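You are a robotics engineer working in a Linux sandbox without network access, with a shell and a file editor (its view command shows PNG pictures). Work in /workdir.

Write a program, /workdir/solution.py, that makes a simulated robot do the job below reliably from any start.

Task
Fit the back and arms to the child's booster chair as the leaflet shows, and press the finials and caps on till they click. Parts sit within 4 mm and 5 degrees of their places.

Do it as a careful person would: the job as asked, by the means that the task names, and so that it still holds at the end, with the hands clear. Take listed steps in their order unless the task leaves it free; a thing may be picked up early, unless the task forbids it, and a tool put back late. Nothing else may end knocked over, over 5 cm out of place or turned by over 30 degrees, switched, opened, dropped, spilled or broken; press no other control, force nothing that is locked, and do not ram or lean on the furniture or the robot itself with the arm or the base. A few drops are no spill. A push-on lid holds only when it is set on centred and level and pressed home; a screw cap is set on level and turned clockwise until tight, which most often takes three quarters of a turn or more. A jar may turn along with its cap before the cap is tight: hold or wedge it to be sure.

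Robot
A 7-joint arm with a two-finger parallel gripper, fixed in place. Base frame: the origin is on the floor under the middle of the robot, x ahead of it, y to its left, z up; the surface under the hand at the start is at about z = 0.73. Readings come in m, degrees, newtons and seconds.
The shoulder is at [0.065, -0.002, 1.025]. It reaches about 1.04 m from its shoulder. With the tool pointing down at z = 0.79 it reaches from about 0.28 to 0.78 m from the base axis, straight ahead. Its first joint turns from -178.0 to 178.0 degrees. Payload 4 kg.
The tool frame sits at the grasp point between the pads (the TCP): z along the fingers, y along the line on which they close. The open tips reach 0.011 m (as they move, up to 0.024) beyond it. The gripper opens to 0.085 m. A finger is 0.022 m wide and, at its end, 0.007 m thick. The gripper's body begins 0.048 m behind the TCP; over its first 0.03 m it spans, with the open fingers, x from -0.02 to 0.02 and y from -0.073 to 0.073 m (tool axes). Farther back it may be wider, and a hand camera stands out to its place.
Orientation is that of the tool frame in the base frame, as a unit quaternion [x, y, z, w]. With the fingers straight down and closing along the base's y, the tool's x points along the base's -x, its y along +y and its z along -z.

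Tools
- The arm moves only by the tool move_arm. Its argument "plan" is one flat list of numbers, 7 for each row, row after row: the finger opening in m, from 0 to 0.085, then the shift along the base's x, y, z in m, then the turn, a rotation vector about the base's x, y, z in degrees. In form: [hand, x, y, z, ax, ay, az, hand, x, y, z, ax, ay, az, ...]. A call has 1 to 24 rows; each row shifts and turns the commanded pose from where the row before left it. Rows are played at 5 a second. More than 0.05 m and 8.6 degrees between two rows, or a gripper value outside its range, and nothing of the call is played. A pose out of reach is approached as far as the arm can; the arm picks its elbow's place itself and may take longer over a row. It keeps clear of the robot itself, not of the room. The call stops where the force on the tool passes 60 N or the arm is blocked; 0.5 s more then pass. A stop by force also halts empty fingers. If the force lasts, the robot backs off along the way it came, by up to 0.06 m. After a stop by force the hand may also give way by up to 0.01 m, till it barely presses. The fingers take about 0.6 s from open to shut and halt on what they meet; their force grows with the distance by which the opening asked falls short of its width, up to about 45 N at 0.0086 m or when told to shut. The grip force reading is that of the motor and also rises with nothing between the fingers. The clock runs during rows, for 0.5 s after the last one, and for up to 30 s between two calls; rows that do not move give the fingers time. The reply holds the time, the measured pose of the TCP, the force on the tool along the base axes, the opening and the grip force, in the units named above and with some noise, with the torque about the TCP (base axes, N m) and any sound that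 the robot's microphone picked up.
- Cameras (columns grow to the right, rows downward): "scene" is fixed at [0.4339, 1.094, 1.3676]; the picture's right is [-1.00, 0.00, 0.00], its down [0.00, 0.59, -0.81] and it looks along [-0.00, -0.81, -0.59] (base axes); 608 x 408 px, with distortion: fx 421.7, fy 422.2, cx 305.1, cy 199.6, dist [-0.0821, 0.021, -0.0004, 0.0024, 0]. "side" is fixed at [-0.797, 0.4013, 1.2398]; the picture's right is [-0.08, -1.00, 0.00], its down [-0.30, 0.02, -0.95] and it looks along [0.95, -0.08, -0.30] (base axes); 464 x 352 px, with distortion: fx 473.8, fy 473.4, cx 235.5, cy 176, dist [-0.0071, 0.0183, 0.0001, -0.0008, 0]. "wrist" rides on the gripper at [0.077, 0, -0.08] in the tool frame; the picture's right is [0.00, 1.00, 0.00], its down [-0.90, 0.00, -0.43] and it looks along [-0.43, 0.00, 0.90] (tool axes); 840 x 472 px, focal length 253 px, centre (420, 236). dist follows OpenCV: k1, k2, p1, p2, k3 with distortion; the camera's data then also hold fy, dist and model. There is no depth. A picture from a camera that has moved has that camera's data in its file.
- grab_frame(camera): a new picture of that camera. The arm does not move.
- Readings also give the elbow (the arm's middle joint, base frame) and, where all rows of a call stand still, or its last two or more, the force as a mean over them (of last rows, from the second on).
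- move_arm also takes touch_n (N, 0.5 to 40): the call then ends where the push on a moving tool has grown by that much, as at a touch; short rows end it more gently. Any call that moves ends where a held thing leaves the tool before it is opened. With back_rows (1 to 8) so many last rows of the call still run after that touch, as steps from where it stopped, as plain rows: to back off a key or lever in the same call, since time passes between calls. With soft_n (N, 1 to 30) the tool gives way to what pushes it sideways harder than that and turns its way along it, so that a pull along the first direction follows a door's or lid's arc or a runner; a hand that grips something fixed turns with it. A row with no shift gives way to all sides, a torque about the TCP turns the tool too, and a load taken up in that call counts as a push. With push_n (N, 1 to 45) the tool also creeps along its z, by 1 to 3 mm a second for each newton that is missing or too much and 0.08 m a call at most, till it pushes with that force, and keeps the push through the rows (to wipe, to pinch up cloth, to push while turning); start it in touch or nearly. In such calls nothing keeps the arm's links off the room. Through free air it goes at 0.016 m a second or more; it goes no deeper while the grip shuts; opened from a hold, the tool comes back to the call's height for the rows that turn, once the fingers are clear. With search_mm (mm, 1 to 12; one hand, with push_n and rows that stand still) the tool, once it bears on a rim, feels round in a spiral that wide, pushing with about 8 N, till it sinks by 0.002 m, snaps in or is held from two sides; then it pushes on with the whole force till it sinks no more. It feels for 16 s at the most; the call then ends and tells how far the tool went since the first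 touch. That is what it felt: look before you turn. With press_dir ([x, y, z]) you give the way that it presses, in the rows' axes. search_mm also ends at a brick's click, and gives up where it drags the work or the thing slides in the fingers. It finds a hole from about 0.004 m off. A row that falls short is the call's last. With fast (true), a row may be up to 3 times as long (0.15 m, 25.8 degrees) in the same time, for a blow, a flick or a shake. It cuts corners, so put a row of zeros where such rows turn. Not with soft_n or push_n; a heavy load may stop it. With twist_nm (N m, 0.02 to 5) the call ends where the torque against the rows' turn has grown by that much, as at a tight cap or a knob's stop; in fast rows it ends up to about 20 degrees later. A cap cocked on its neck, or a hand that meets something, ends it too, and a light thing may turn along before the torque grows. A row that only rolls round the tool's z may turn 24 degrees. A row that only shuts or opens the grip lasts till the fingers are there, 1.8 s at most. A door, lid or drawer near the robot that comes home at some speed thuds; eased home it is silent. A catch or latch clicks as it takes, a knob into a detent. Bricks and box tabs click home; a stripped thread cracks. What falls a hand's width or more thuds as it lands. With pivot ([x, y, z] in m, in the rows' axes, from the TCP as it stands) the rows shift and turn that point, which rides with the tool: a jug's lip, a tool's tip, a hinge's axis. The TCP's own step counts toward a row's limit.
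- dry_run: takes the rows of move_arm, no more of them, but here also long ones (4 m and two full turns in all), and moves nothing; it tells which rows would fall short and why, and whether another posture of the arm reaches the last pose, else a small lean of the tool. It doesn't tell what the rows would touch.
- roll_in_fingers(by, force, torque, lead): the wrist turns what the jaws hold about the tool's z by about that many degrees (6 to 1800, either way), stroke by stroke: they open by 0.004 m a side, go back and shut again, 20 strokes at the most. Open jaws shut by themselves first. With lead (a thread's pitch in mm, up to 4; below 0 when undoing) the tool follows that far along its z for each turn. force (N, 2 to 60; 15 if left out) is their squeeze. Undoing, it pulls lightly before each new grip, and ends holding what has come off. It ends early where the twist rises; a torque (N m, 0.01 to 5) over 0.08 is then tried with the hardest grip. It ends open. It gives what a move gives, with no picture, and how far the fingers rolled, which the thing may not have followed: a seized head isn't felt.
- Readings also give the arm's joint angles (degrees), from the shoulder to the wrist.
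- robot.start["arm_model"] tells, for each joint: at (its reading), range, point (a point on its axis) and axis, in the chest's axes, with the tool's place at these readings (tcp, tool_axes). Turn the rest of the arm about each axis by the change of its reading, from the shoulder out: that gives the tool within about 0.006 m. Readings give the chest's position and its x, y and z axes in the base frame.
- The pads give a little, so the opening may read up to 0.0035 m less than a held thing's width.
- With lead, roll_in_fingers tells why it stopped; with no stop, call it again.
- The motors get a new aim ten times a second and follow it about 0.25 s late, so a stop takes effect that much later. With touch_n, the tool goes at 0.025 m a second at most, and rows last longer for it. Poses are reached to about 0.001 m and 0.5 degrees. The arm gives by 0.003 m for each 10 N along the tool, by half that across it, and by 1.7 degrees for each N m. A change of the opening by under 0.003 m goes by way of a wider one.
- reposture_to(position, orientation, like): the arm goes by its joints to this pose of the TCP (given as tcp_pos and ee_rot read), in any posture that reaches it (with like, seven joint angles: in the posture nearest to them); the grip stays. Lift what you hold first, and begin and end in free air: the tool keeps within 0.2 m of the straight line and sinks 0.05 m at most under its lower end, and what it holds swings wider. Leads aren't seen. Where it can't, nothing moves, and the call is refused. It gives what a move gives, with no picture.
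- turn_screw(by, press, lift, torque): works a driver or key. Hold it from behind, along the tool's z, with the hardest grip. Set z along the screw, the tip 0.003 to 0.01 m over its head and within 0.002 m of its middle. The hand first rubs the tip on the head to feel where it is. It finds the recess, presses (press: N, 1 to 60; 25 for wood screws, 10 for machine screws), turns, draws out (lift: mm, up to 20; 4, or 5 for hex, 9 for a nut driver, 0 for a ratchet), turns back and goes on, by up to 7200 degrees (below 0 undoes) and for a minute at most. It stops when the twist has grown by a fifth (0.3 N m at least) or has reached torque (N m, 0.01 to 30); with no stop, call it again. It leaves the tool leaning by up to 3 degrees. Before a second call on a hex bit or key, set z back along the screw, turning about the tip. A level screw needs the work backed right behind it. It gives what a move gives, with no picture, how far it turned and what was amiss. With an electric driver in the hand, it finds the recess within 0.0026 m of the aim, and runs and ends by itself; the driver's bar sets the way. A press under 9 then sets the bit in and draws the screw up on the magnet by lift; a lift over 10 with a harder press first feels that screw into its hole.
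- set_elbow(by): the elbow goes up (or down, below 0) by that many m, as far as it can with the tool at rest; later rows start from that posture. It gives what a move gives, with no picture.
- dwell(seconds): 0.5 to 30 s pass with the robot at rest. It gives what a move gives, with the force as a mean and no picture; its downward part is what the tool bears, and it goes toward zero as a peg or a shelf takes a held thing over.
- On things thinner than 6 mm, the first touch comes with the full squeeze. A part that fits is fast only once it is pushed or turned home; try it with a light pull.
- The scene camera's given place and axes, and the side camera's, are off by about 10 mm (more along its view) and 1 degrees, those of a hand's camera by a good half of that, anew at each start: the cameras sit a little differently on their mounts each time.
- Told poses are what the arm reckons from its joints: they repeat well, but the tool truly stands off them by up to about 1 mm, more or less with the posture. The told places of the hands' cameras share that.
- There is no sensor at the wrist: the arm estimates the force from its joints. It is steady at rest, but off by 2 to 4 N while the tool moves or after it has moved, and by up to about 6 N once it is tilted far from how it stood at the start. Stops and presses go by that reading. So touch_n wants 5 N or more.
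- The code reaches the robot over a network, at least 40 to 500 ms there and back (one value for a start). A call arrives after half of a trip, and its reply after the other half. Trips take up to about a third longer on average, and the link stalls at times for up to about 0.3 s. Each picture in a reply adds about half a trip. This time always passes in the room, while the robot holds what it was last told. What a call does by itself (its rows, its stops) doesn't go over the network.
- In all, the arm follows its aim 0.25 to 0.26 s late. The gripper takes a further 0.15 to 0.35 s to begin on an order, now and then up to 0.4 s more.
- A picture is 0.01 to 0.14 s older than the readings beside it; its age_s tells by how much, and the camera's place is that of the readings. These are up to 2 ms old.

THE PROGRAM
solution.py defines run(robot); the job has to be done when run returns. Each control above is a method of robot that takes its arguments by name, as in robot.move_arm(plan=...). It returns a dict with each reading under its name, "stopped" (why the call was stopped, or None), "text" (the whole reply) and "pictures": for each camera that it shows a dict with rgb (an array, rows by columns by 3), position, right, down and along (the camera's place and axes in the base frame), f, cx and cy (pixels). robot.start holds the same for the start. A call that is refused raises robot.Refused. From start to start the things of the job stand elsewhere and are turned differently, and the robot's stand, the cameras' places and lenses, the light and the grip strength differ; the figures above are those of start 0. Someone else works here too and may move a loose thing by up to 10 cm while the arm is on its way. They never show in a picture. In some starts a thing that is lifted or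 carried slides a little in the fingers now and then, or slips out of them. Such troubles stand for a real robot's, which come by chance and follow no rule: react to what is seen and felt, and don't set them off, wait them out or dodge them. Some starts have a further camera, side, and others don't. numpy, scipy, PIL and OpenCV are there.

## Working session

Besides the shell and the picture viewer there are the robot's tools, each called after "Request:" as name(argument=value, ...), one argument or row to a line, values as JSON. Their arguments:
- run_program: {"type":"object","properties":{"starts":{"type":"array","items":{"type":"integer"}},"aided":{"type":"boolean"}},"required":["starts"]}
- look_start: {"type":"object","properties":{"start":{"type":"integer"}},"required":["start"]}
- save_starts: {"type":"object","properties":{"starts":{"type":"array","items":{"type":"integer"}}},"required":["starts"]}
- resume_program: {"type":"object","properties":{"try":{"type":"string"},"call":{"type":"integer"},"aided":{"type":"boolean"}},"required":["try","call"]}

Start 0 reads:
time: 0.0
tcp_pos: [0.2505, 0.3849, 1.0097]
ee_rot: [0.0, 1.0, -0.001, 0.0]
force: [0.0, 0.0, 0.0]
wrist_torque: [0.0, 0.0, 0.0]
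finger_gap: 0.0852
finger_force: 0.1
joint angles: [63.3, 18.5, -0.3, 91.0, 0.1, 70.6, 116.4]
elbow: [0.1251, 0.1171, 1.424]
chest position: [-0.0001, 0.0, 1.0248]
chest axes: [[1.0, 0.0, 0.0], [0.0, 1.0, 0.0], [0.0, 0.0, 1.0]]
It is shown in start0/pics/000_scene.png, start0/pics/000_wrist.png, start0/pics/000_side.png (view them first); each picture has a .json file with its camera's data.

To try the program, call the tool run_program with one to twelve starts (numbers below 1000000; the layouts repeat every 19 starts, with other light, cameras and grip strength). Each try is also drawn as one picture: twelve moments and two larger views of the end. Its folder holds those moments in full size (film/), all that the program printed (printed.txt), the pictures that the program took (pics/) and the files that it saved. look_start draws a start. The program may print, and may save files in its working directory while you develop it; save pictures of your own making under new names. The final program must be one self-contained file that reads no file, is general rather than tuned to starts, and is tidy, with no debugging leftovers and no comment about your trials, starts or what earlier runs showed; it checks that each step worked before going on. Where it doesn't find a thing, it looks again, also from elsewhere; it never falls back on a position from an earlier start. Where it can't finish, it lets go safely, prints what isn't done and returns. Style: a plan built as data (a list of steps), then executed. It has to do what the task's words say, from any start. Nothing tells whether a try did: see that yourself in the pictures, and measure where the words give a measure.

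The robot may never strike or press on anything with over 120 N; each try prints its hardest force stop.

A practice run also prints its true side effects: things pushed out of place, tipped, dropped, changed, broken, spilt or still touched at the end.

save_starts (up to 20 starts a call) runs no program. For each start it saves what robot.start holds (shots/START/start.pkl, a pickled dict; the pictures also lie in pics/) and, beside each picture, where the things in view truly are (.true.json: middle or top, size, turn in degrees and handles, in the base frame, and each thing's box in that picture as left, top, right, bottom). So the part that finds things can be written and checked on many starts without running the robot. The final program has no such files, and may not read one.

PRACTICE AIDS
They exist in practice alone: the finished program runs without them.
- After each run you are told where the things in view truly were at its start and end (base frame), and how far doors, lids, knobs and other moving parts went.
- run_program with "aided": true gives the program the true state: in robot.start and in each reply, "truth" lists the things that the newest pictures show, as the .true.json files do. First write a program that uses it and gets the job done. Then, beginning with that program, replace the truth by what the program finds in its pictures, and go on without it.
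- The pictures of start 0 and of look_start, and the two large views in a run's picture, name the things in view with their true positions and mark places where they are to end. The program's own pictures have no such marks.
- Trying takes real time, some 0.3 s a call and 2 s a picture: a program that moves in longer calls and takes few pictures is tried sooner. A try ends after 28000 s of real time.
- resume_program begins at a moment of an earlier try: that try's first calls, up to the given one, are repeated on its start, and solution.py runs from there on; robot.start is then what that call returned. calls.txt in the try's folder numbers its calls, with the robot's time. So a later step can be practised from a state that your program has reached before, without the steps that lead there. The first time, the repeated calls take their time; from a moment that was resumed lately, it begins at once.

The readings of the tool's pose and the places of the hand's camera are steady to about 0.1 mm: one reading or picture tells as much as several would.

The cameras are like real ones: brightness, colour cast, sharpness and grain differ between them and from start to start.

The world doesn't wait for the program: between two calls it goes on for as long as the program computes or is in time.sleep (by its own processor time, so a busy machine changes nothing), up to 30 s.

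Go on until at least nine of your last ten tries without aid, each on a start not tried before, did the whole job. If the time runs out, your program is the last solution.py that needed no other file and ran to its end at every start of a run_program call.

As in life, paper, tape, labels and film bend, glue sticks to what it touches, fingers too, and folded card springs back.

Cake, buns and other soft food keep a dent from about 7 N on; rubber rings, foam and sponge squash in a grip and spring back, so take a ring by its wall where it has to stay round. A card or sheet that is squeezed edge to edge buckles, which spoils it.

```bash
cd /workdir; ls -laR . | head -50; cat start0/pics/*.json; nproc; free -g; python3 -c "import cv2, scipy, numpy; print(cv2.__version__, scipy.__version__, numpy.__version__)"; python3 --version
```

```text
.:
total 16
drwxr-xr-x  4 agent agent 4096 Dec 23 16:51 .
drwxr-xr-x 22 root  root  4096 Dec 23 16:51 ..
drwxr-xr-x  2 agent agent 4096 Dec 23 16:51 pics
drwxr-xr-x  3 agent agent 4096 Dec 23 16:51 start0

./pics:
total 8
drwxr-xr-x 2 agent agent 4096 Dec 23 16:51 .
drwxr-xr-x 4 agent agent 4096 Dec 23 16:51 ..

./start0:
total 12
drwxr-xr-x 3 agent agent 4096 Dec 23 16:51 .
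drwxr-xr-x 4 agent agent 4096 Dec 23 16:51 ..
drwxr-xr-x 2 agent agent 4096 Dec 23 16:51 pics

./start0/pics:
total 1192
drwxr-xr-x 2 agent agent   4096 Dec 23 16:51 .
drwxr-xr-x 3 agent agent   4096 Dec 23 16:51 ..
-rw-r--r-- 1 agent agent    272 Jan  1  1970 000_scene.json
-rw-r--r-- 1 agent agent 419773 Jan  1  1970 000_scene.png
-rw-r--r-- 1 agent agent    277 Jan  1  1970 000_side.json
-rw-r--r-- 1 agent agent 231678 Jan  1  1970 000_side.png
-rw-r--r-- 1 agent agent    197 Jan  1  1970 000_wrist.json
-rw-r--r-- 1 agent agent 543819 Jan  1  1970 000_wrist.png
{"position": [0.4339, 1.094, 1.3676], "right": [-1.0, 0.0007, 0.0], "down": [0.0004, 0.5927, -0.8054], "along": [-0.0006, -0.8054, -0.5927], "f": 421.7, "cx": 305.1, "cy": 199.6, "fy": 422.2, "dist": [-0.0821, 0.021, -0.0004, 0.0024, 0], "model": "radial", "age_s": 0.093}{"position": [-0.797, 0.4013, 1.2398], "right": [-0.0822, -0.9966, 0.0], "down": [-0.2989, 0.0246, -0.954], "along": [0.9507, -0.0784, -0.2999], "f": 473.8, "cx": 235.5, "cy": 176.0, "fy": 473.4, "dist": [-0.0071, 0.0183, 0.0001, -0.0008, 0], "model": "radial", "age_s": 0.088}{"position": [0.1734, 0.3854, 1.0893], "right": [-0.0007, 1.0, -0.0013], "down": [0.9028, 0.0012, 0.4301], "along": [0.4301, -0.0009, -0.9028], "f": 253.4, "cx": 420.0, "cy": 236.0, "age_s": 0.025}2
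               total        used        free      shared  buff/cache   available
Mem:               3           0           3           0           0           3
Swap:              0           0           0
4.12.0 1.16.1 2.3.5
Python 3.13.15
```

View /workdir/start0/pics/000_scene.png

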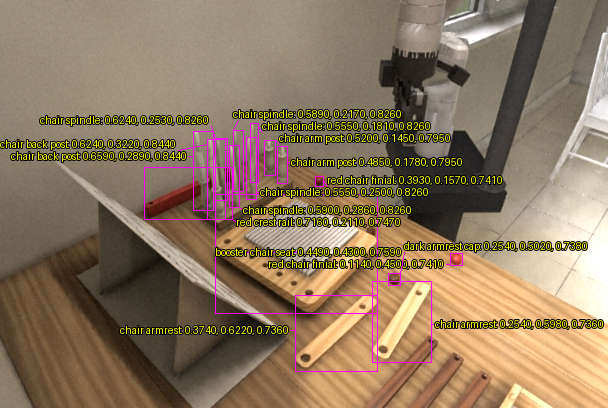

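View /workdir/start0/pics/000_wrist.png

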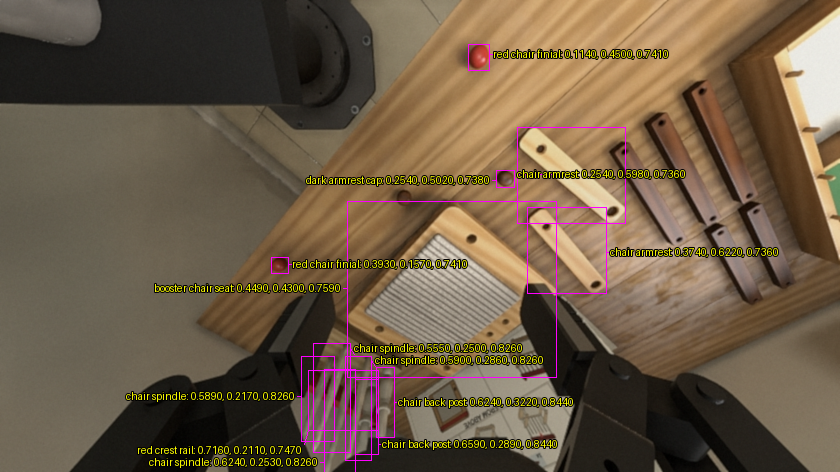

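View /workdir/start0/pics/000_side.png

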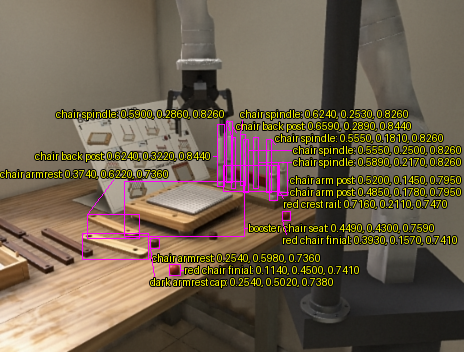

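Request:
save_starts(
  starts=[0,1,2,3,4,5,6,7,8,9,10,11,12,13,14,15,16,17,18],
)

```text
shots/0: start.pkl, pics/000_scene.true.json, pics/000_wrist.true.json, pics/000_side.true.json
shots/1: start.pkl, pics/000_scene.true.json, pics/000_wrist.true.json, pics/000_side.true.json
shots/2: start.pkl, pics/000_scene.true.json, pics/000_wrist.true.json, pics/000_side.true.json
shots/3: start.pkl, pics/000_scene.true.json, pics/000_wrist.true.json, pics/000_side.true.json
shots/4: start.pkl, pics/000_scene.true.json, pics/000_wrist.true.json, pics/000_side.true.json
shots/5: start.pkl, pics/000_scene.true.json, pics/000_wrist.true.json, pics/000_side.true.json
shots/6: start.pkl, pics/000_scene.true.json, pics/000_wrist.true.json, pics/000_side.true.json
shots/7: start.pkl, pics/000_scene.true.json, pics/000_wrist.true.json, pics/000_side.true.json
shots/8: start.pkl, pics/000_scene.true.json, pics/000_wrist.true.json, pics/000_side.true.json
shots/9: start.pkl, pics/000_scene.true.json, pics/000_wrist.true.json, pics/000_side.true.json
shots/10: start.pkl, pics/000_scene.true.json, pics/000_wrist.true.json, pics/000_side.true.json
shots/11: start.pkl, pics/000_scene.true.json, pics/000_wrist.true.json, pics/000_side.true.json
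shots/12: start.pkl, pics/000_scene.true.json, pics/000_wrist.true.json, pics/000_side.true.json
shots/13: start.pkl, pics/000_scene.true.json, pics/000_wrist.true.json, pics/000_side.true.json
shots/14: start.pkl, pics/000_scene.true.json, pics/000_wrist.true.json, pics/000_side.true.json
shots/15: start.pkl, pics/000_scene.true.json, pics/000_wrist.true.json, pics/000_side.true.json
shots/16: start.pkl, pics/000_scene.true.json, pics/000_wrist.true.json, pics/000_side.true.json
shots/17: start.pkl, pics/000_scene.true.json, pics/000_wrist.true.json, pics/000_side.true.json
shots/18: start.pkl, pics/000_scene.true.json, pics/000_wrist.true.json, pics/000_side.true.json
```

```bash
cd /workdir; ls shots/0 shots/0/pics; cat shots/0/pics/000_scene.true.json; echo; cat shots/0/pics/000_wrist.true.json; python3 -c "
import pickle
d=pickle.load(open('shots/0/start.pkl','rb'))
for k,v in d.items():
    if k=='pictures':
        for c,p in v.items(): print(c,{a:(b if a!='rgb' else b.shape) for a,b in p.items()})
    else: print(k,':',v)
"
```

```text
shots/0:
pics
start.pkl

shots/0/pics:
000_scene.json
000_scene.png
000_scene.true.json
000_side.json
000_side.png
000_side.true.json
000_wrist.json
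000_wrist.png
000_wrist.true.json
{"time_s": 0.0, "things": [{"name": "booster chair seat", "centre": [0.449, 0.43, 0.759], "size": [0.26, 0.23, 0.058], "yaw": -40.0, "tilt": 0, "foot_top_z": [0.73, 0.788], "box": [215, 194, 377, 313]}, {"name": "chair back post", "centre": [0.659, 0.289, 0.844], "size": [0.023, 0.023, 0.217], "yaw": -44.0, "tilt": 0, "foot_top_z": [0.735, 0.952], "box": [193, 131, 213, 210]}, {"name": "chair back post", "centre": [0.624, 0.322, 0.844], "size": [0.023, 0.023, 0.217], "yaw": -44.0, "tilt": 0, "foot_top_z": [0.735, 0.952], "box": [207, 139, 225, 219]}, {"name": "chair arm post", "centre": [0.52, 0.145, 0.795], "size": [0.023, 0.023, 0.12], "yaw": -44.0, "tilt": 0, "foot_top_z": [0.735, 0.855], "box": [264, 140, 275, 175]}, {"name": "chair arm post", "centre": [0.485, 0.178, 0.795], "size": [0.023, 0.023, 0.12], "yaw": -44.0, "tilt": 0, "foot_top_z": [0.735, 0.855], "box": [277, 146, 287, 183]}, {"name": "chair spindle", "centre": [0.624, 0.253, 0.826], "size": [0.014, 0.014, 0.183], "yaw": -44.0, "tilt": 0, "foot_top_z": [0.735, 0.918], "box": [215, 138, 227, 200]}, {"name": "chair spindle", "centre": [0.59, 0.286, 0.826], "size": [0.014, 0.014, 0.183], "yaw": -44.0, "tilt": 0, "foot_top_z": [0.735, 0.918], "box": [229, 145, 239, 207]}, {"name": "chair spindle", "centre": [0.589, 0.217, 0.826], "size": [0.014, 0.014, 0.183], "yaw": -44.0, "tilt": 0, "foot_top_z": [0.735, 0.918], "box": [233, 130, 243, 191]}, {"name": "chair spindle", "centre": [0.555, 0.25, 0.826], "size": [0.014, 0.014, 0.183], "yaw": -44.0, "tilt": 0, "foot_top_z": [0.735, 0.918], "box": [246, 137, 256, 199]}, {"name": "chair spindle", "centre": [0.555, 0.181, 0.826], "size": [0.014, 0.014, 0.183], "yaw": -44.0, "tilt": 0, "foot_top_z": [0.735, 0.918], "box": [250, 123,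 258, 182]}, {"name": "chair armrest", "centre": [0.374, 0.622, 0.736], "size": [0.03, 0.196, 0.012], "yaw": -45.0, "tilt": 0, "foot_top_z": [0.73, 0.742], "box": [295, 295, 377, 371]}, {"name": "chair armrest", "centre": [0.254, 0.598, 0.736], "size": [0.03, 0.196, 0.012], "yaw": -35.0, "tilt": 0, "foot_top_z": [0.73, 0.742], "box": [372, 281, 431, 362]}, {"name": "red crest rail", "centre": [0.716, 0.211, 0.747], "size": [0.25, 0.02, 0.034], "yaw": -137.0, "tilt": 0, "foot_top_z": [0.73, 0.764], "box": [144, 167, 232, 219]}, {"name": "red chair finial", "centre": [0.393, 0.157, 0.741], "size": [0.023, 0.023, 0.021], "yaw": 110.0, "tilt": 0, "foot_top_z": [0.73, 0.751], "box": [315, 176, 323, 186]}, {"name": "red chair finial", "centre": [0.114, 0.45, 0.741], "size": [0.023, 0.023, 0.021], "yaw": 40.0, "tilt": 0, "foot_top_z": [0.73, 0.751], "box": [450, 253, 462, 265]}, {"name": "dark armrest cap", "centre": [0.254, 0.502, 0.738], "size": [0.021, 0.021, 0.017], "yaw": 113.0, "tilt": 0, "foot_top_z": [0.73, 0.747], "box": [388, 273, 400, 285]}]}
{"time_s": 0.0, "things": [{"name": "booster chair seat", "centre": [0.449, 0.43, 0.759], "size": [0.26, 0.23, 0.058], "yaw": -40.0, "tilt": 0, "foot_top_z": [0.73, 0.788], "box": [347, 201, 556, 377]}, {"name": "chair back post", "centre": [0.659, 0.289, 0.844], "size": [0.023, 0.023, 0.217], "yaw": -44.0, "tilt": 0, "foot_top_z": [0.735, 0.952], "box": [355, 379, 378, 454]}, {"name": "chair back post", "centre": [0.624, 0.322, 0.844], "size": [0.023, 0.023, 0.217], "yaw": -44.0, "tilt": 0, "foot_top_z": [0.735, 0.952], "box": [376, 367, 394, 437]}, {"name": "chair arm post", "centre": [0.52, 0.145, 0.795], "size": [0.023, 0.023, 0.12], "yaw": -44.0, "tilt": 0, "foot_top_z": [0.735, 0.855]}, {"name": "chair arm post", "centre":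 [0.485, 0.178, 0.795], "size": [0.023, 0.023, 0.12], "yaw": -44.0, "tilt": 0, "foot_top_z": [0.735, 0.855]}, {"name": "chair spindle", "centre": [0.624, 0.253, 0.826], "size": [0.014, 0.014, 0.183], "yaw": -44.0, "tilt": 0, "foot_top_z": [0.735, 0.918], "box": [324, 369, 355, 472]}, {"name": "chair spindle", "centre": [0.59, 0.286, 0.826], "size": [0.014, 0.014, 0.183], "yaw": -44.0, "tilt": 0, "foot_top_z": [0.735, 0.918], "box": [345, 356, 371, 460]}, {"name": "chair spindle", "centre": [0.589, 0.217, 0.826], "size": [0.014, 0.014, 0.183], "yaw": -44.0, "tilt": 0, "foot_top_z": [0.735, 0.918], "box": [301, 356, 334, 441]}, {"name": "chair spindle", "centre": [0.555, 0.25, 0.826], "size": [0.014, 0.014, 0.183], "yaw": -44.0, "tilt": 0, "foot_top_z": [0.735, 0.918], "box": [313, 343, 350, 452]}, {"name": "chair spindle", "centre": [0.555, 0.181, 0.826], "size": [0.014, 0.014, 0.183], "yaw": -44.0, "tilt": 0, "foot_top_z": [0.735, 0.918]}, {"name": "chair armrest", "centre": [0.374, 0.622, 0.736], "size": [0.03, 0.196, 0.012], "yaw": -45.0, "tilt": 0, "foot_top_z": [0.73, 0.742], "box": [527, 207, 606, 293]}, {"name": "chair armrest", "centre": [0.254, 0.598, 0.736], "size": [0.03, 0.196, 0.012], "yaw": -35.0, "tilt": 0, "foot_top_z": [0.73, 0.742], "box": [517, 127, 625, 223]}, {"name": "red crest rail", "centre": [0.716, 0.211, 0.747], "size": [0.25, 0.02, 0.034], "yaw": -137.0, "tilt": 0, "foot_top_z": [0.73, 0.764], "box": [308, 370, 378, 430]}, {"name": "red chair finial", "centre": [0.393, 0.157, 0.741], "size": [0.023, 0.023, 0.021], "yaw": 110.0, "tilt": 0, "foot_top_z": [0.73, 0.751], "box": [271, 257, 288, 273]}, {"name": "red chair finial", "centre": [0.114, 0.45, 0.741], "size": [0.023, 0.023, 0.021], "yaw": 40.0, "tilt": 0, "foot_top_z": [0.73, 0.751], "box":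 [468, 44, 489, 70]}, {"name": "dark armrest cap", "centre": [0.254, 0.502, 0.738], "size": [0.021, 0.021, 0.017], "yaw": 113.0, "tilt": 0, "foot_top_z": [0.73, 0.747], "box": [496, 170, 514, 187]}]}stopped : None
text : time: 0.0
tcp_pos: [0.2505, 0.3849, 1.0097]
ee_rot: [0.0, 1.0, -0.001, 0.0]
force: [0.0, 0.0, 0.0]
wrist_torque: [0.0, 0.0, 0.0]
finger_gap: 0.0852
finger_force: 0.1
joint angles: [63.3, 18.5, -0.3, 91.0, 0.1, 70.6, 116.4]
elbow: [0.1251, 0.1171, 1.424]
chest position: [-0.0001, 0.0, 1.0248]
chest axes: [[1.0, 0.0, 0.0], [0.0, 1.0, 0.0], [0.0, 0.0, 1.0]]
time : 0.0
tcp_pos : [0.2505, 0.3849, 1.0097]
ee_rot : [0.0, 1.0, -0.001, 0.0]
force : [0.0, 0.0, 0.0]
wrist_torque : [0.0, 0.0, 0.0]
finger_gap : 0.0852
finger_force : 0.1
joint angles : [63.3, 18.5, -0.3, 91.0, 0.1, 70.6, 116.4]
elbow : [0.1251, 0.1171, 1.424]
chest position : [-0.0001, 0.0, 1.0248]
chest axes : [[1.0, 0.0, 0.0], [0.0, 1.0, 0.0], [0.0, 0.0, 1.0]]
scene {'position': array([0.4339, 1.094 , 1.3676]), 'right': array([-1.e+00,  7.e-04,  0.e+00]), 'down': array([ 4.000e-04,  5.927e-01, -8.054e-01]), 'along': array([-6.000e-04, -8.054e-01, -5.927e-01]), 'f': 421.7, 'cx': 305.1, 'cy': 199.6, 'fy': 422.2, 'dist': array([-0.0821,  0.021 , -0.0004,  0.0024,  0.    ]), 'model': 'radial', 'age_s': 0.093, 'rgb': (408, 608, 3)}
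wrist {'position': array([0.1734, 0.3854, 1.0893]), 'right': array([-7.0e-04,  1.0e+00, -1.3e-03]), 'down': array([0.9028, 0.0012, 0.4301]), 'along': array([ 4.301e-01, -9.000e-04, -9.028e-01]), 'f': 253.4, 'cx': 420.0, 'cy': 236.0, 'age_s': 0.025, 'rgb': (472, 840, 3)}
side {'position': array([-0.797 ,  0.4013,  1.2398]), 'right': array([-0.0822, -0.9966,  0.    ]), 'down': array([-0.2989,  0.0246, -0.954 ]), 'along': array([ 0.9507, -0.0784, -0.2999]), 'f': 473.8, 'cx': 235.5, 'cy': 176.0, 'fy': 473.4, 'dist': array([-0.0071,  0.0183,  0.0001, -0.0008,  0.    ]), 'model': 'radial', 'age_s': 0.088, 'rgb': (352, 464, 3)}
arm_model : {'at': [63.34, 18.48, -0.26, 91.0, 0.14, 70.56, 116.4], 'range': [[-175.0, 175.0], [-126.0, 126.0], [-175.0, 175.0], [2.0, 145.0], [-175.0, 175.0], [-117.0, 117.0], [-175.0, 175.0]], 'point': [[0.06, 0.0, -0.1284], [0.0648, -0.0024, 0.0], [0.1004, 0.0543, 0.1995], [0.1246, 0.1167, 0.3991], [0.2063, 0.2956, 0.3296], [0.2505, 0.3851, 0.2942], [0.2504, 0.3851, 0.1268]], 'axis': [[0.0, 0.0, 1.0], [-0.8937, 0.4487, 0.0], [-0.1422, -0.2833, -0.9484], [-0.8956, 0.4449, 0.0014], [-0.419, -0.8445, 0.3335], [-0.8959, 0.4442, -0.0008], [-0.0004, 0.0009, 1.0]], 'slides': [False, False, False, False, False, False, False], 'tcp': [0.2505, 0.3849, -0.0153], 'tool_axes': [[-1.0, -0.0005, -0.0004], [-0.0005, 1.0, -0.0009], [0.0004, -0.0009, -1.0]]}
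```

```bash
cd /workdir; mkdir -p w; cat > w/truth.py <<'E'
import json,glob,pickle,numpy as np
def truth(s):
    T=[]
    for c in ['scene','wrist','side']:
        try: d=json.load(open(f'/workdir/shots/{s}/pics/000_{c}.true.json'))
        except FileNotFoundError: continue
        for t in d['things']:
            if not any(t['name']==u['name'] and t['centre']==u['centre'] for u in T): T.append(t)
    return T
def start(s): return pickle.load(open(f'/workdir/shots/{s}/start.pkl','rb'))
if __name__=='__main__':
  for s in range(19):
    d=start(s); print('==',s,d['tcp_pos'],d['ee_rot'],d['chest position'],d['arm_model']['point'][1], {c:(p['rgb'].shape,round(p['f'])) for c,p in d['pictures'].items()})
    for t in sorted(truth(s),key=lambda t:t['name']): print('  ',t['name'],t['centre'],t['size'],t['yaw'],t['foot_top_z'], {k:v for k,v in t.items() if k not in('name','centre','size','yaw','foot_top_z','box','tilt')} or '')
E
python3 w/truth.py | head -150
```

```text
== 0 [0.2505, 0.3849, 1.0097] [0.0, 1.0, -0.001, 0.0] [-0.0001, 0.0, 1.0248] [0.0648, -0.0024, 0.0] {'scene': ((408, 608, 3), 422), 'wrist': ((472, 840, 3), 253), 'side': ((352, 464, 3), 474)}
   booster chair seat [0.449, 0.43, 0.759] [0.26, 0.23, 0.058] -40.0 [0.73, 0.788] 
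   chair arm post [0.52, 0.145, 0.795] [0.023, 0.023, 0.12] -44.0 [0.735, 0.855] 
   chair arm post [0.485, 0.178, 0.795] [0.023, 0.023, 0.12] -44.0 [0.735, 0.855] 
   chair armrest [0.374, 0.622, 0.736] [0.03, 0.196, 0.012] -45.0 [0.73, 0.742] 
   chair armrest [0.254, 0.598, 0.736] [0.03, 0.196, 0.012] -35.0 [0.73, 0.742] 
   chair back post [0.659, 0.289, 0.844] [0.023, 0.023, 0.217] -44.0 [0.735, 0.952] 
   chair back post [0.624, 0.322, 0.844] [0.023, 0.023, 0.217] -44.0 [0.735, 0.952] 
   chair spindle [0.624, 0.253, 0.826] [0.014, 0.014, 0.183] -44.0 [0.735, 0.918] 
   chair spindle [0.59, 0.286, 0.826] [0.014, 0.014, 0.183] -44.0 [0.735, 0.918] 
   chair spindle [0.589, 0.217, 0.826] [0.014, 0.014, 0.183] -44.0 [0.735, 0.918] 
   chair spindle [0.555, 0.25, 0.826] [0.014, 0.014, 0.183] -44.0 [0.735, 0.918] 
   chair spindle [0.555, 0.181, 0.826] [0.014, 0.014, 0.183] -44.0 [0.735, 0.918] 
   dark armrest cap [0.254, 0.502, 0.738] [0.021, 0.021, 0.017] 113.0 [0.73, 0.747] 
   red chair finial [0.393, 0.157, 0.741] [0.023, 0.023, 0.021] 110.0 [0.73, 0.751] 
   red chair finial [0.114, 0.45, 0.741] [0.023, 0.023, 0.021] 40.0 [0.73, 0.751] 
   red crest rail [0.716, 0.211, 0.747] [0.25, 0.02, 0.034] -137.0 [0.73, 0.764] 
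== 1 [0.4188, 0.1575, 1.0969] [0.001, 1.0, -0.001, 0.0] [0.0002, -0.0, 1.0248] [0.0586, -0.0052, 0.0] {'scene': ((408, 608, 3), 409), 'wrist': ((472, 840, 3), 253), 'side': ((352, 464, 3), 474)}
   booster chair seat [0.391, 0.461, 0.759] [0.26, 0.23, 0.058] -136.0 [0.73, 0.788] 
   chair arm post [0.429, 0.161, 0.795] [0.023, 0.023, 0.12] -37.0 [0.735, 0.855] 
   chair arm post [0.39, 0.19, 0.795] [0.023, 0.023, 0.12] -37.0 [0.735, 0.855] 
   chair armrest [0.305, 0.717, 0.736] [0.03, 0.196, 0.012] -48.0 [0.73, 0.742] 
   chair armrest [0.142, 0.62, 0.736] [0.03, 0.196, 0.012] 33.0 [0.73, 0.742] 
   chair back post [0.549, 0.321, 0.844] [0.023, 0.023, 0.217] -37.0 [0.735, 0.952] 
   chair back post [0.51, 0.35, 0.844] [0.023, 0.023, 0.217] -37.0 [0.735, 0.952] 
   chair spindle [0.519, 0.281, 0.826] [0.014, 0.014, 0.183] -37.0 [0.735, 0.918] 
   chair spindle [0.48, 0.31, 0.826] [0.014, 0.014, 0.183] -37.0 [0.735, 0.918] 
   chair spindle [0.489, 0.241, 0.826] [0.014, 0.014, 0.183] -37.0 [0.735, 0.918] 
   chair spindle [0.45, 0.27, 0.826] [0.014, 0.014, 0.183] -37.0 [0.735, 0.918] 
   chair spindle [0.459, 0.201, 0.826] [0.014, 0.014, 0.183] -37.0 [0.735, 0.918] 
   dark armrest cap [0.25, 0.331, 0.738] [0.021, 0.021, 0.017] -41.0 [0.73, 0.747] 
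   red chair finial [0.265, 0.283, 0.741] [0.023, 0.023, 0.021] -27.0 [0.73, 0.751] 
   red chair finial [0.196, 0.418, 0.741] [0.023, 0.023, 0.021] 69.0 [0.73, 0.751] 
   red crest rail [0.586, 0.223, 0.747] [0.25, 0.02, 0.034] 46.0 [0.73, 0.764] 
== 2 [0.394, 0.255, 1.1053] [0.0, 1.0, 0.0, -0.001] [0.0002, 0.0001, 1.0246] [0.063, -0.0045, 0.0] {'scene': ((408, 608, 3), 495), 'wrist': ((472, 840, 3), 253), 'side': ((352, 464, 3), 474)}
   booster chair seat [0.34, 0.482, 0.759] [0.26, 0.23, 0.058] -45.0 [0.73, 0.788] 
   chair arm post [0.435, 0.266, 0.795] [0.023, 0.023, 0.12] -44.0 [0.735, 0.855] 
   chair arm post [0.401, 0.3, 0.795] [0.023, 0.023, 0.12] -44.0 [0.735, 0.855] 
   chair armrest [0.325, 0.713, 0.736] [0.03, 0.196, 0.012] -52.0 [0.73, 0.742] 
   chair armrest [0.255, 0.757, 0.736] [0.03, 0.196, 0.012] -47.0 [0.73, 0.742] 
   chair back post [0.574, 0.41, 0.844] [0.023, 0.023, 0.217] -44.0 [0.735, 0.952] 
   chair back post [0.54, 0.443, 0.844] [0.023, 0.023, 0.217] -44.0 [0.735, 0.952] 
   chair spindle [0.539, 0.374, 0.826] [0.014, 0.014, 0.183] -44.0 [0.735, 0.918] 
   chair spindle [0.505, 0.407, 0.826] [0.014, 0.014, 0.183] -44.0 [0.735, 0.918] 
   chair spindle [0.505, 0.338, 0.826] [0.014, 0.014, 0.183] -44.0 [0.735, 0.918] 
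   chair spindle [0.47, 0.371, 0.826] [0.014, 0.014, 0.183] -44.0 [0.735, 0.918] 
   chair spindle [0.47, 0.302, 0.826] [0.014, 0.014, 0.183] -44.0 [0.735, 0.918] 
   dark armrest cap [0.434, 0.638, 0.738] [0.021, 0.021, 0.017] -125.0 [0.73, 0.747] 
   red chair finial [0.192, 0.58, 0.741] [0.023, 0.023, 0.021] 86.0 [0.73, 0.751] 
   red chair finial [0.277, 0.279, 0.741] [0.023, 0.023, 0.021] -107.0 [0.73, 0.751] 
   red crest rail [0.596, 0.294, 0.747] [0.25, 0.02, 0.034] 59.0 [0.73, 0.764] 
== 3 [0.4474, 0.1073, 1.1059] [0.0, 1.0, 0.001, 0.001] [-0.0, -0.0, 1.0248] [0.0575, -0.0048, 0.0] {'scene': ((408, 608, 3), 403), 'wrist': ((472, 840, 3), 253), 'side': ((352, 464, 3), 474)}
   booster chair seat [0.488, 0.411, 0.759] [0.26, 0.23, 0.058] -46.0 [0.73, 0.788] 
   chair arm post [0.525, 0.144, 0.795] [0.023, 0.023, 0.12] -48.0 [0.735, 0.855] 
   chair arm post [0.492, 0.18, 0.795] [0.023, 0.023, 0.12] -48.0 [0.735, 0.855] 
   chair armrest [0.246, 0.519, 0.736] [0.03, 0.196, 0.012] 58.0 [0.73, 0.742] 
   chair armrest [0.407, 0.65, 0.736] [0.03, 0.196, 0.012] -25.0 [0.73, 0.742] 
   chair back post [0.673, 0.278, 0.844] [0.023, 0.023, 0.217] -48.0 [0.735, 0.952] 
   chair back post [0.641, 0.314, 0.844] [0.023, 0.023, 0.217] -48.0 [0.735, 0.952] 
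   chair spindle [0.636, 0.245, 0.826] [0.014, 0.014, 0.183] -48.0 [0.735, 0.918] 
   chair spindle [0.604, 0.28, 0.826] [0.014, 0.014, 0.183] -48.0 [0.735, 0.918] 
   chair spindle [0.599, 0.211, 0.826] [0.014, 0.014, 0.183] -48.0 [0.735, 0.918] 
   chair spindle [0.567, 0.247, 0.826] [0.014, 0.014, 0.183] -48.0 [0.735, 0.918] 
   chair spindle [0.562, 0.178, 0.826] [0.014, 0.014, 0.183] -48.0 [0.735, 0.918] 
   dark armrest cap [0.236, 0.374, 0.738] [0.021, 0.021, 0.017] 167.0 [0.73, 0.747] 
   red chair finial [0.328, 0.321, 0.741] [0.023, 0.023, 0.021] 69.0 [0.73, 0.751] 
   red chair finial [0.414, 0.25, 0.741] [0.023, 0.023, 0.021] -32.0 [0.73, 0.751] 
   red crest rail [0.736, 0.227, 0.747] [0.25, 0.02, 0.034] 57.0 [0.73, 0.764] 
== 4 [0.475, 0.2648, 1.0149] [0.0, 1.0, 0.0, 0.0] [0.0, -0.0, 1.0247] [0.0621, -0.005, 0.0] {'scene': ((408, 608, 3), 516), 'wrist': ((472, 840, 3), 253), 'side': ((352, 464, 3), 474)}
   booster chair seat [0.411, 0.411, 0.759] [0.26, 0.23, 0.058] -45.0 [0.73, 0.788] 
   chair arm post [0.505, 0.174, 0.795] [0.023, 0.023, 0.12] -47.0 [0.735, 0.855] 
   chair arm post [0.473, 0.209, 0.795] [0.023, 0.023, 0.12] -47.0 [0.735, 0.855] 
   chair armrest [0.565, 0.491, 0.736] [0.03, 0.196, 0.012] -134.0 [0.73, 0.742] 
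   chair armrest [0.355, 0.65, 0.736] [0.03, 0.196, 0.012] -75.0 [0.73, 0.742] 
   chair back post [0.652, 0.309, 0.844] [0.023, 0.023, 0.217] -47.0 [0.735, 0.952] 
   chair back post [0.62, 0.345, 0.844] [0.023, 0.023, 0.217] -47.0 [0.735, 0.952] 
   chair spindle [0.616, 0.275, 0.826] [0.014, 0.014, 0.183] -47.0 [0.735, 0.918] 
   chair spindle [0.583, 0.311, 0.826] [0.014, 0.014, 0.183] -47.0 [0.735, 0.918] 
   chair spindle [0.579, 0.241, 0.826] [0.014, 0.014, 0.183] -47.0 [0.735, 0.918] 
   chair spindle [0.546, 0.277, 0.826] [0.014, 0.014, 0.183] -47.0 [0.735, 0.918] 
   chair spindle [0.542, 0.208, 0.826] [0.014, 0.014, 0.183] -47.0 [0.735, 0.918] 
   dark armrest cap [0.263, 0.304, 0.738] [0.021, 0.021, 0.017] 91.0 [0.73, 0.747] 
   red chair finial [0.234, 0.36, 0.741] [0.023, 0.023, 0.021] 40.0 [0.73, 0.751] 
   red chair finial [0.285, 0.526, 0.741] [0.023, 0.023, 0.021] -48.0 [0.73, 0.751] 
   red crest rail [0.667, 0.235, 0.747] [0.25, 0.02, 0.034] 39.0 [0.73, 0.764] 
== 5 [0.0386, 0.4581, 1.0241] [0.0, 1.0, 0.0, 0.0] [0.0001, 0.0003, 1.0248] [0.0654, 0.0002, 0.0] {'scene': ((408, 608, 3), 516), 'wrist': ((472, 840, 3), 253), 'side': ((352, 464, 3), 474)}
   booster chair seat [0.459, 0.592, 0.759] [0.26, 0.23, 0.058] -124.0 [0.73, 0.788] 
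   chair arm post [0.5, 0.299, 0.795] [0.023, 0.023, 0.12] -42.0 [0.735, 0.855] 
   chair arm post [0.464, 0.331, 0.795] [0.023, 0.023, 0.12] -42.0 [0.735, 0.855] 
   chair armrest [0.148, 0.675, 0.736] [0.03, 0.196, 0.012] 77.0 [0.73, 0.742] 
   chair armrest [0.305, 0.774, 0.736] [0.03, 0.196, 0.012] -62.0 [0.73, 0.742] 
   chair back post [0.633, 0.449, 0.844] [0.023, 0.023, 0.217] -42.0 [0.735, 0.952] 
   chair back post [0.598, 0.481, 0.844] [0.023, 0.023, 0.217] -42.0 [0.735, 0.952] 
   chair spindle [0.6, 0.411, 0.826] [0.014, 0.014, 0.183] -42.0 [0.735, 0.918] 
   chair spindle [0.564, 0.443, 0.826] [0.014, 0.014, 0.183] -42.0 [0.735, 0.918] 
   chair spindle [0.567, 0.374, 0.826] [0.014, 0.014, 0.183] -42.0 [0.735, 0.918] 
   chair spindle [0.531, 0.406, 0.826] [0.014, 0.014, 0.183] -42.0 [0.735, 0.918] 
   chair spindle [0.533, 0.337, 0.826] [0.014, 0.014, 0.183] -42.0 [0.735, 0.918] 
   dark armrest cap [0.232, 0.488, 0.738] [0.021, 0.021, 0.017] -164.0 [0.73, 0.747] 
   red chair finial [0.283, 0.444, 0.741] [0.023, 0.023, 0.021] -151.0 [0.73, 0.751] 
   red chair finial [0.404, 0.297, 0.741] [0.023, 0.023, 0.021] 108.0 [0.73, 0.751] 
   red crest rail [0.685, 0.383, 0.747] [0.25, 0.02, 0.034] -144.0 [0.73, 0.764] 
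== 6 [0.1661, 0.3372, 1.1023] [-0.001, 1.0, 0.0, 0.0] [-0.0001, -0.0001, 1.0249] [0.0651, -0.0017, 0.0] {'scene': ((408, 608, 3), 516), 'wrist': ((472, 840, 3), 253), 'side': ((352, 464, 3), 474)}
   booster chair seat [0.472, 0.514, 0.759] [0.26, 0.23, 0.058] -137.0 [0.73, 0.788] 
   chair arm post [0.476, 0.223, 0.795] [0.023, 0.023, 0.12] -53.0 [0.735, 0.855] 
   chair arm post [0.447, 0.261, 0.795] [0.023, 0.023, 0.12] -53.0 [0.735, 0.855] 
   chair armrest [0.447, 0.769, 0.736] [0.03, 0.196, 0.012] -42.0 [0.73, 0.742] 
   chair armrest [0.325, 0.73, 0.736] [0.03, 0.196, 0.012] -41.0 [0.73, 0.742] 
   chair back post [0.635, 0.344, 0.844] [0.023, 0.023, 0.217] -53.0 [0.735, 0.952] 
   chair back post [0.606, 0.382, 0.844] [0.023, 0.023, 0.217] -53.0 [0.735, 0.952] 
   chair spindle [0.596, 0.314, 0.826] [0.014, 0.014, 0.183] -53.0 [0.735, 0.918] 
   chair spindle [0.566, 0.352, 0.826] [0.014, 0.014, 0.183] -53.0 [0.735, 0.918] 
   chair spindle [0.556, 0.284, 0.826] [0.014, 0.014, 0.183] -53.0 [0.735, 0.918] 
   chair spindle [0.527, 0.322, 0.826] [0.014, 0.014, 0.183] -53.0 [0.735, 0.918] 
   chair spindle [0.516, 0.253, 0.826] [0.014, 0.014, 0.183] -53.0 [0.735, 0.918] 
   dark armrest cap [0.213, 0.483, 0.738] [0.021, 0.021, 0.017] 17.0 [0.73, 0.747] 
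   red chair finial [0.337, 0.358, 0.741] [0.023, 0.023, 0.021] -47.0 [0.73, 0.751] 
   red chair finial [0.161, 0.53, 0.741] [0.023, 0.023, 0.021] 78.0 [0.73, 0.751] 
   red crest rail [0.661, 0.239, 0.747] [0.25, 0.02, 0.034] -135.0 [0.73, 0.764] 
== 7 [0.4486, 0.1038, 1.1053] [-0.001, 1.0, 0.0, 0.0] [-0.0, -0.0001, 1.0247] [0.0573, -0.0046, 0.0] {'scene': ((408, 608, 3), 424), 'wrist': ((472, 840, 3), 253), 'side': ((352, 464, 3), 474)}
   booster chair seat [0.711, 0.098, 0.759] [0.26, 0.23, 0.058] -91.0 [0.73, 0.788] 
   chair arm post [0.593, -0.175, 0.795] [0.023, 0.023, 0.12] -74.0 [0.735, 0.855] 
   chair arm post [0.579, -0.129, 0.795] [0.023, 0.023, 0.12] -74.0 [0.735, 0.855] 
   chair armrest [0.777, 0.274, 0.736] [0.03, 0.196, 0.012] -82.0 [0.73, 0.742] 
   chair armrest [0.698, 0.355, 0.736] [0.03, 0.196, 0.012] -83.0 [0.73, 0.742] 
   chair back post [0.785, -0.119, 0.844] [0.023, 0.023, 0.217] -74.0 [0.735, 0.952] 
   chair back post [0.771, -0.073, 0.844] [0.023, 0.023, 0.217] -74.0 [0.735, 0.952] 
   chair spindle [0.737, -0.133, 0.826] [0.014, 0.014, 0.183] -74.0 [0.735, 0.918] 
   chair spindle [0.723, -0.087, 0.826] [0.014, 0.014, 0.183] -74.0 [0.735, 0.918] 
   chair spindle [0.689, -0.147, 0.826] [0.014, 0.014, 0.183] -74.0 [0.735, 0.918] 
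   chair spindle [0.675, -0.101, 0.826] [0.014, 0.014, 0.183] -74.0 [0.735, 0.918] 
   chair spindle [0.641, -0.161, 0.826] [0.014, 0.014, 0.183] -74.0 [0.735, 0.918] 
   dark armrest cap [0.495, -0.042, 0.738] [0.021, 0.021, 0.017] 122.0 [0.73, 0.747] 
   red chair finial [0.546, 0.075, 0.741] [0.023, 0.023, 0.021] -172.0 [0.73, 0.751] 
   red chair finial [0.513, 0.266, 0.741] [0.023, 0.023, 0.021] -114.0 [0.73, 0.751] 
   red crest rail [0.649, -0.241, 0.747] [0.25, 0.02, 0.034] -6.0 [0.73, 0.764] 
== 8 [0.4331, 0.0311, 1.0976] [0.002, 1.0, -0.001, 0.002] [-0.0001, 0.0001, 1.0249] [0.0559, -0.0035, 0.0] {'scene': ((408, 608, 3), 434), 'wrist': ((472, 840, 3), 253), 'side': ((352, 464, 3), 474)}
   booster chair seat [0.374, 0.442, 0.759] [0.26, 0.23, 0.058] -45.0 [0.73, 0.788] 
   chair arm post [0.483, 0.218, 0.795] [0.023, 0.023, 0.12] -44.0 [0.735, 0.855] 
   chair arm post [0.449, 0.252, 0.795] [0.023, 0.023, 0.12] -44.0 [0.735, 0.855] 
   chair armrest [0.537, 0.533, 0.736] [0.03, 0.196, 0.012] -147.0 [0.73, 0.742] 
   chair armrest [0.343, 0.746, 0.736] [0.03, 0.196, 0.012] -47.0 [0.73, 0.742] 
   chair back post [0.623, 0.361, 0.844] [0.023, 0.023, 0.217] -44.0 [0.735, 0.952] 
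   chair back post [0.589, 0.395, 0.844] [0.023, 0.023, 0.217] -44.0 [0.735, 0.952] 
   chair spindle [0.588, 0.326, 0.826] [0.014, 0.014, 0.183] -44.0 [0.735, 0.918] 
   chair spindle [0.554, 0.359, 0.826] [0.014, 0.014, 0.183] -44.0 [0.735, 0.918] 
   chair spindle [0.553, 0.29, 0.826] [0.014, 0.014, 0.183] -44.0 [0.735, 0.918] 
   chair spindle [0.519, 0.323, 0.826] [0.014, 0.014, 0.183] -44.0 [0.735, 0.918] 
   chair spindle [0.518, 0.254, 0.826] [0.014, 0.014, 0.183] -44.0 [0.735, 0.918] 
   dark armrest cap [0.212, 0.537, 0.738] [0.021, 0.021, 0.017] 18.0 [0.73, 0.747] Traceback (most recent call last):
  File "/workdir/w/truth.py", line 14, in <module>
    for t in sorted(truth(s),key=lambda t:t['name']): print('  ',t['name'],t['centre'],t['size'],t['yaw'],t['foot_top_z'], {k:v for k,v in t.items() if k not in('name','centre','size','yaw','foot_top_z','box','tilt')} or '')
                                                      ~~~~~^^^^^^^^^^^^^^^^^^^^^^^^^^^^^^^^^^^^^^^^^^^^^^^^^^^^^^^^^^^^^^^^^^^^^^^^^^^^^^^^^^^^^^^^^^^^^^^^^^^^^^^^^^^^^^^^^^^^^^^^^^^^^^^^^^^^^^^^^^^^^^^^^^^^^^^^^^^^^^^^^^^^^
BrokenPipeError: [Errno 32] Broken pipe
```

```bash
cd /workdir; python3 -c "
import cv2,numpy as np
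for c,n in [('scene',3),('wrist',2)]:
  ims=[cv2.imread(f'shots/{s}/pics/000_{c}.png') for s in range(19)]
  print([i.shape for i in ims])
  h,w=ims[0].shape[:2]
  ims=[cv2.resize(i,(w,h)) for i in ims]
  for k in range(0,19,n*3):
    g=ims[k:k+n*3]; g+=[g[0]*0]*(n*3-len(g))
    cv2.imwrite(f'w/m_{c}_{k}.png',np.vstack([np.hstack(g[i*n:i*n+n]) for i in range(3)]))
"
```

```text
[(408, 608, 3), (408, 608, 3), (408, 608, 3), (408, 608, 3), (408, 608, 3), (408, 608, 3), (408, 608, 3), (408, 608, 3), (408, 608, 3), (408, 608, 3), (408, 608, 3), (408, 608, 3), (408, 608, 3), (408, 608, 3), (408, 608, 3), (408, 608, 3), (408, 608, 3), (408, 608, 3), (408, 608, 3)]
[(472, 840, 3), (472, 840, 3), (472, 840, 3), (472, 840, 3), (472, 840, 3), (472, 840, 3), (472, 840, 3), (472, 840, 3), (472, 840, 3), (472, 840, 3), (472, 840, 3), (472, 840, 3), (472, 840, 3), (472, 840, 3), (472, 840, 3), (472, 840, 3), (472, 840, 3), (472, 840, 3), (472, 840, 3)]
```

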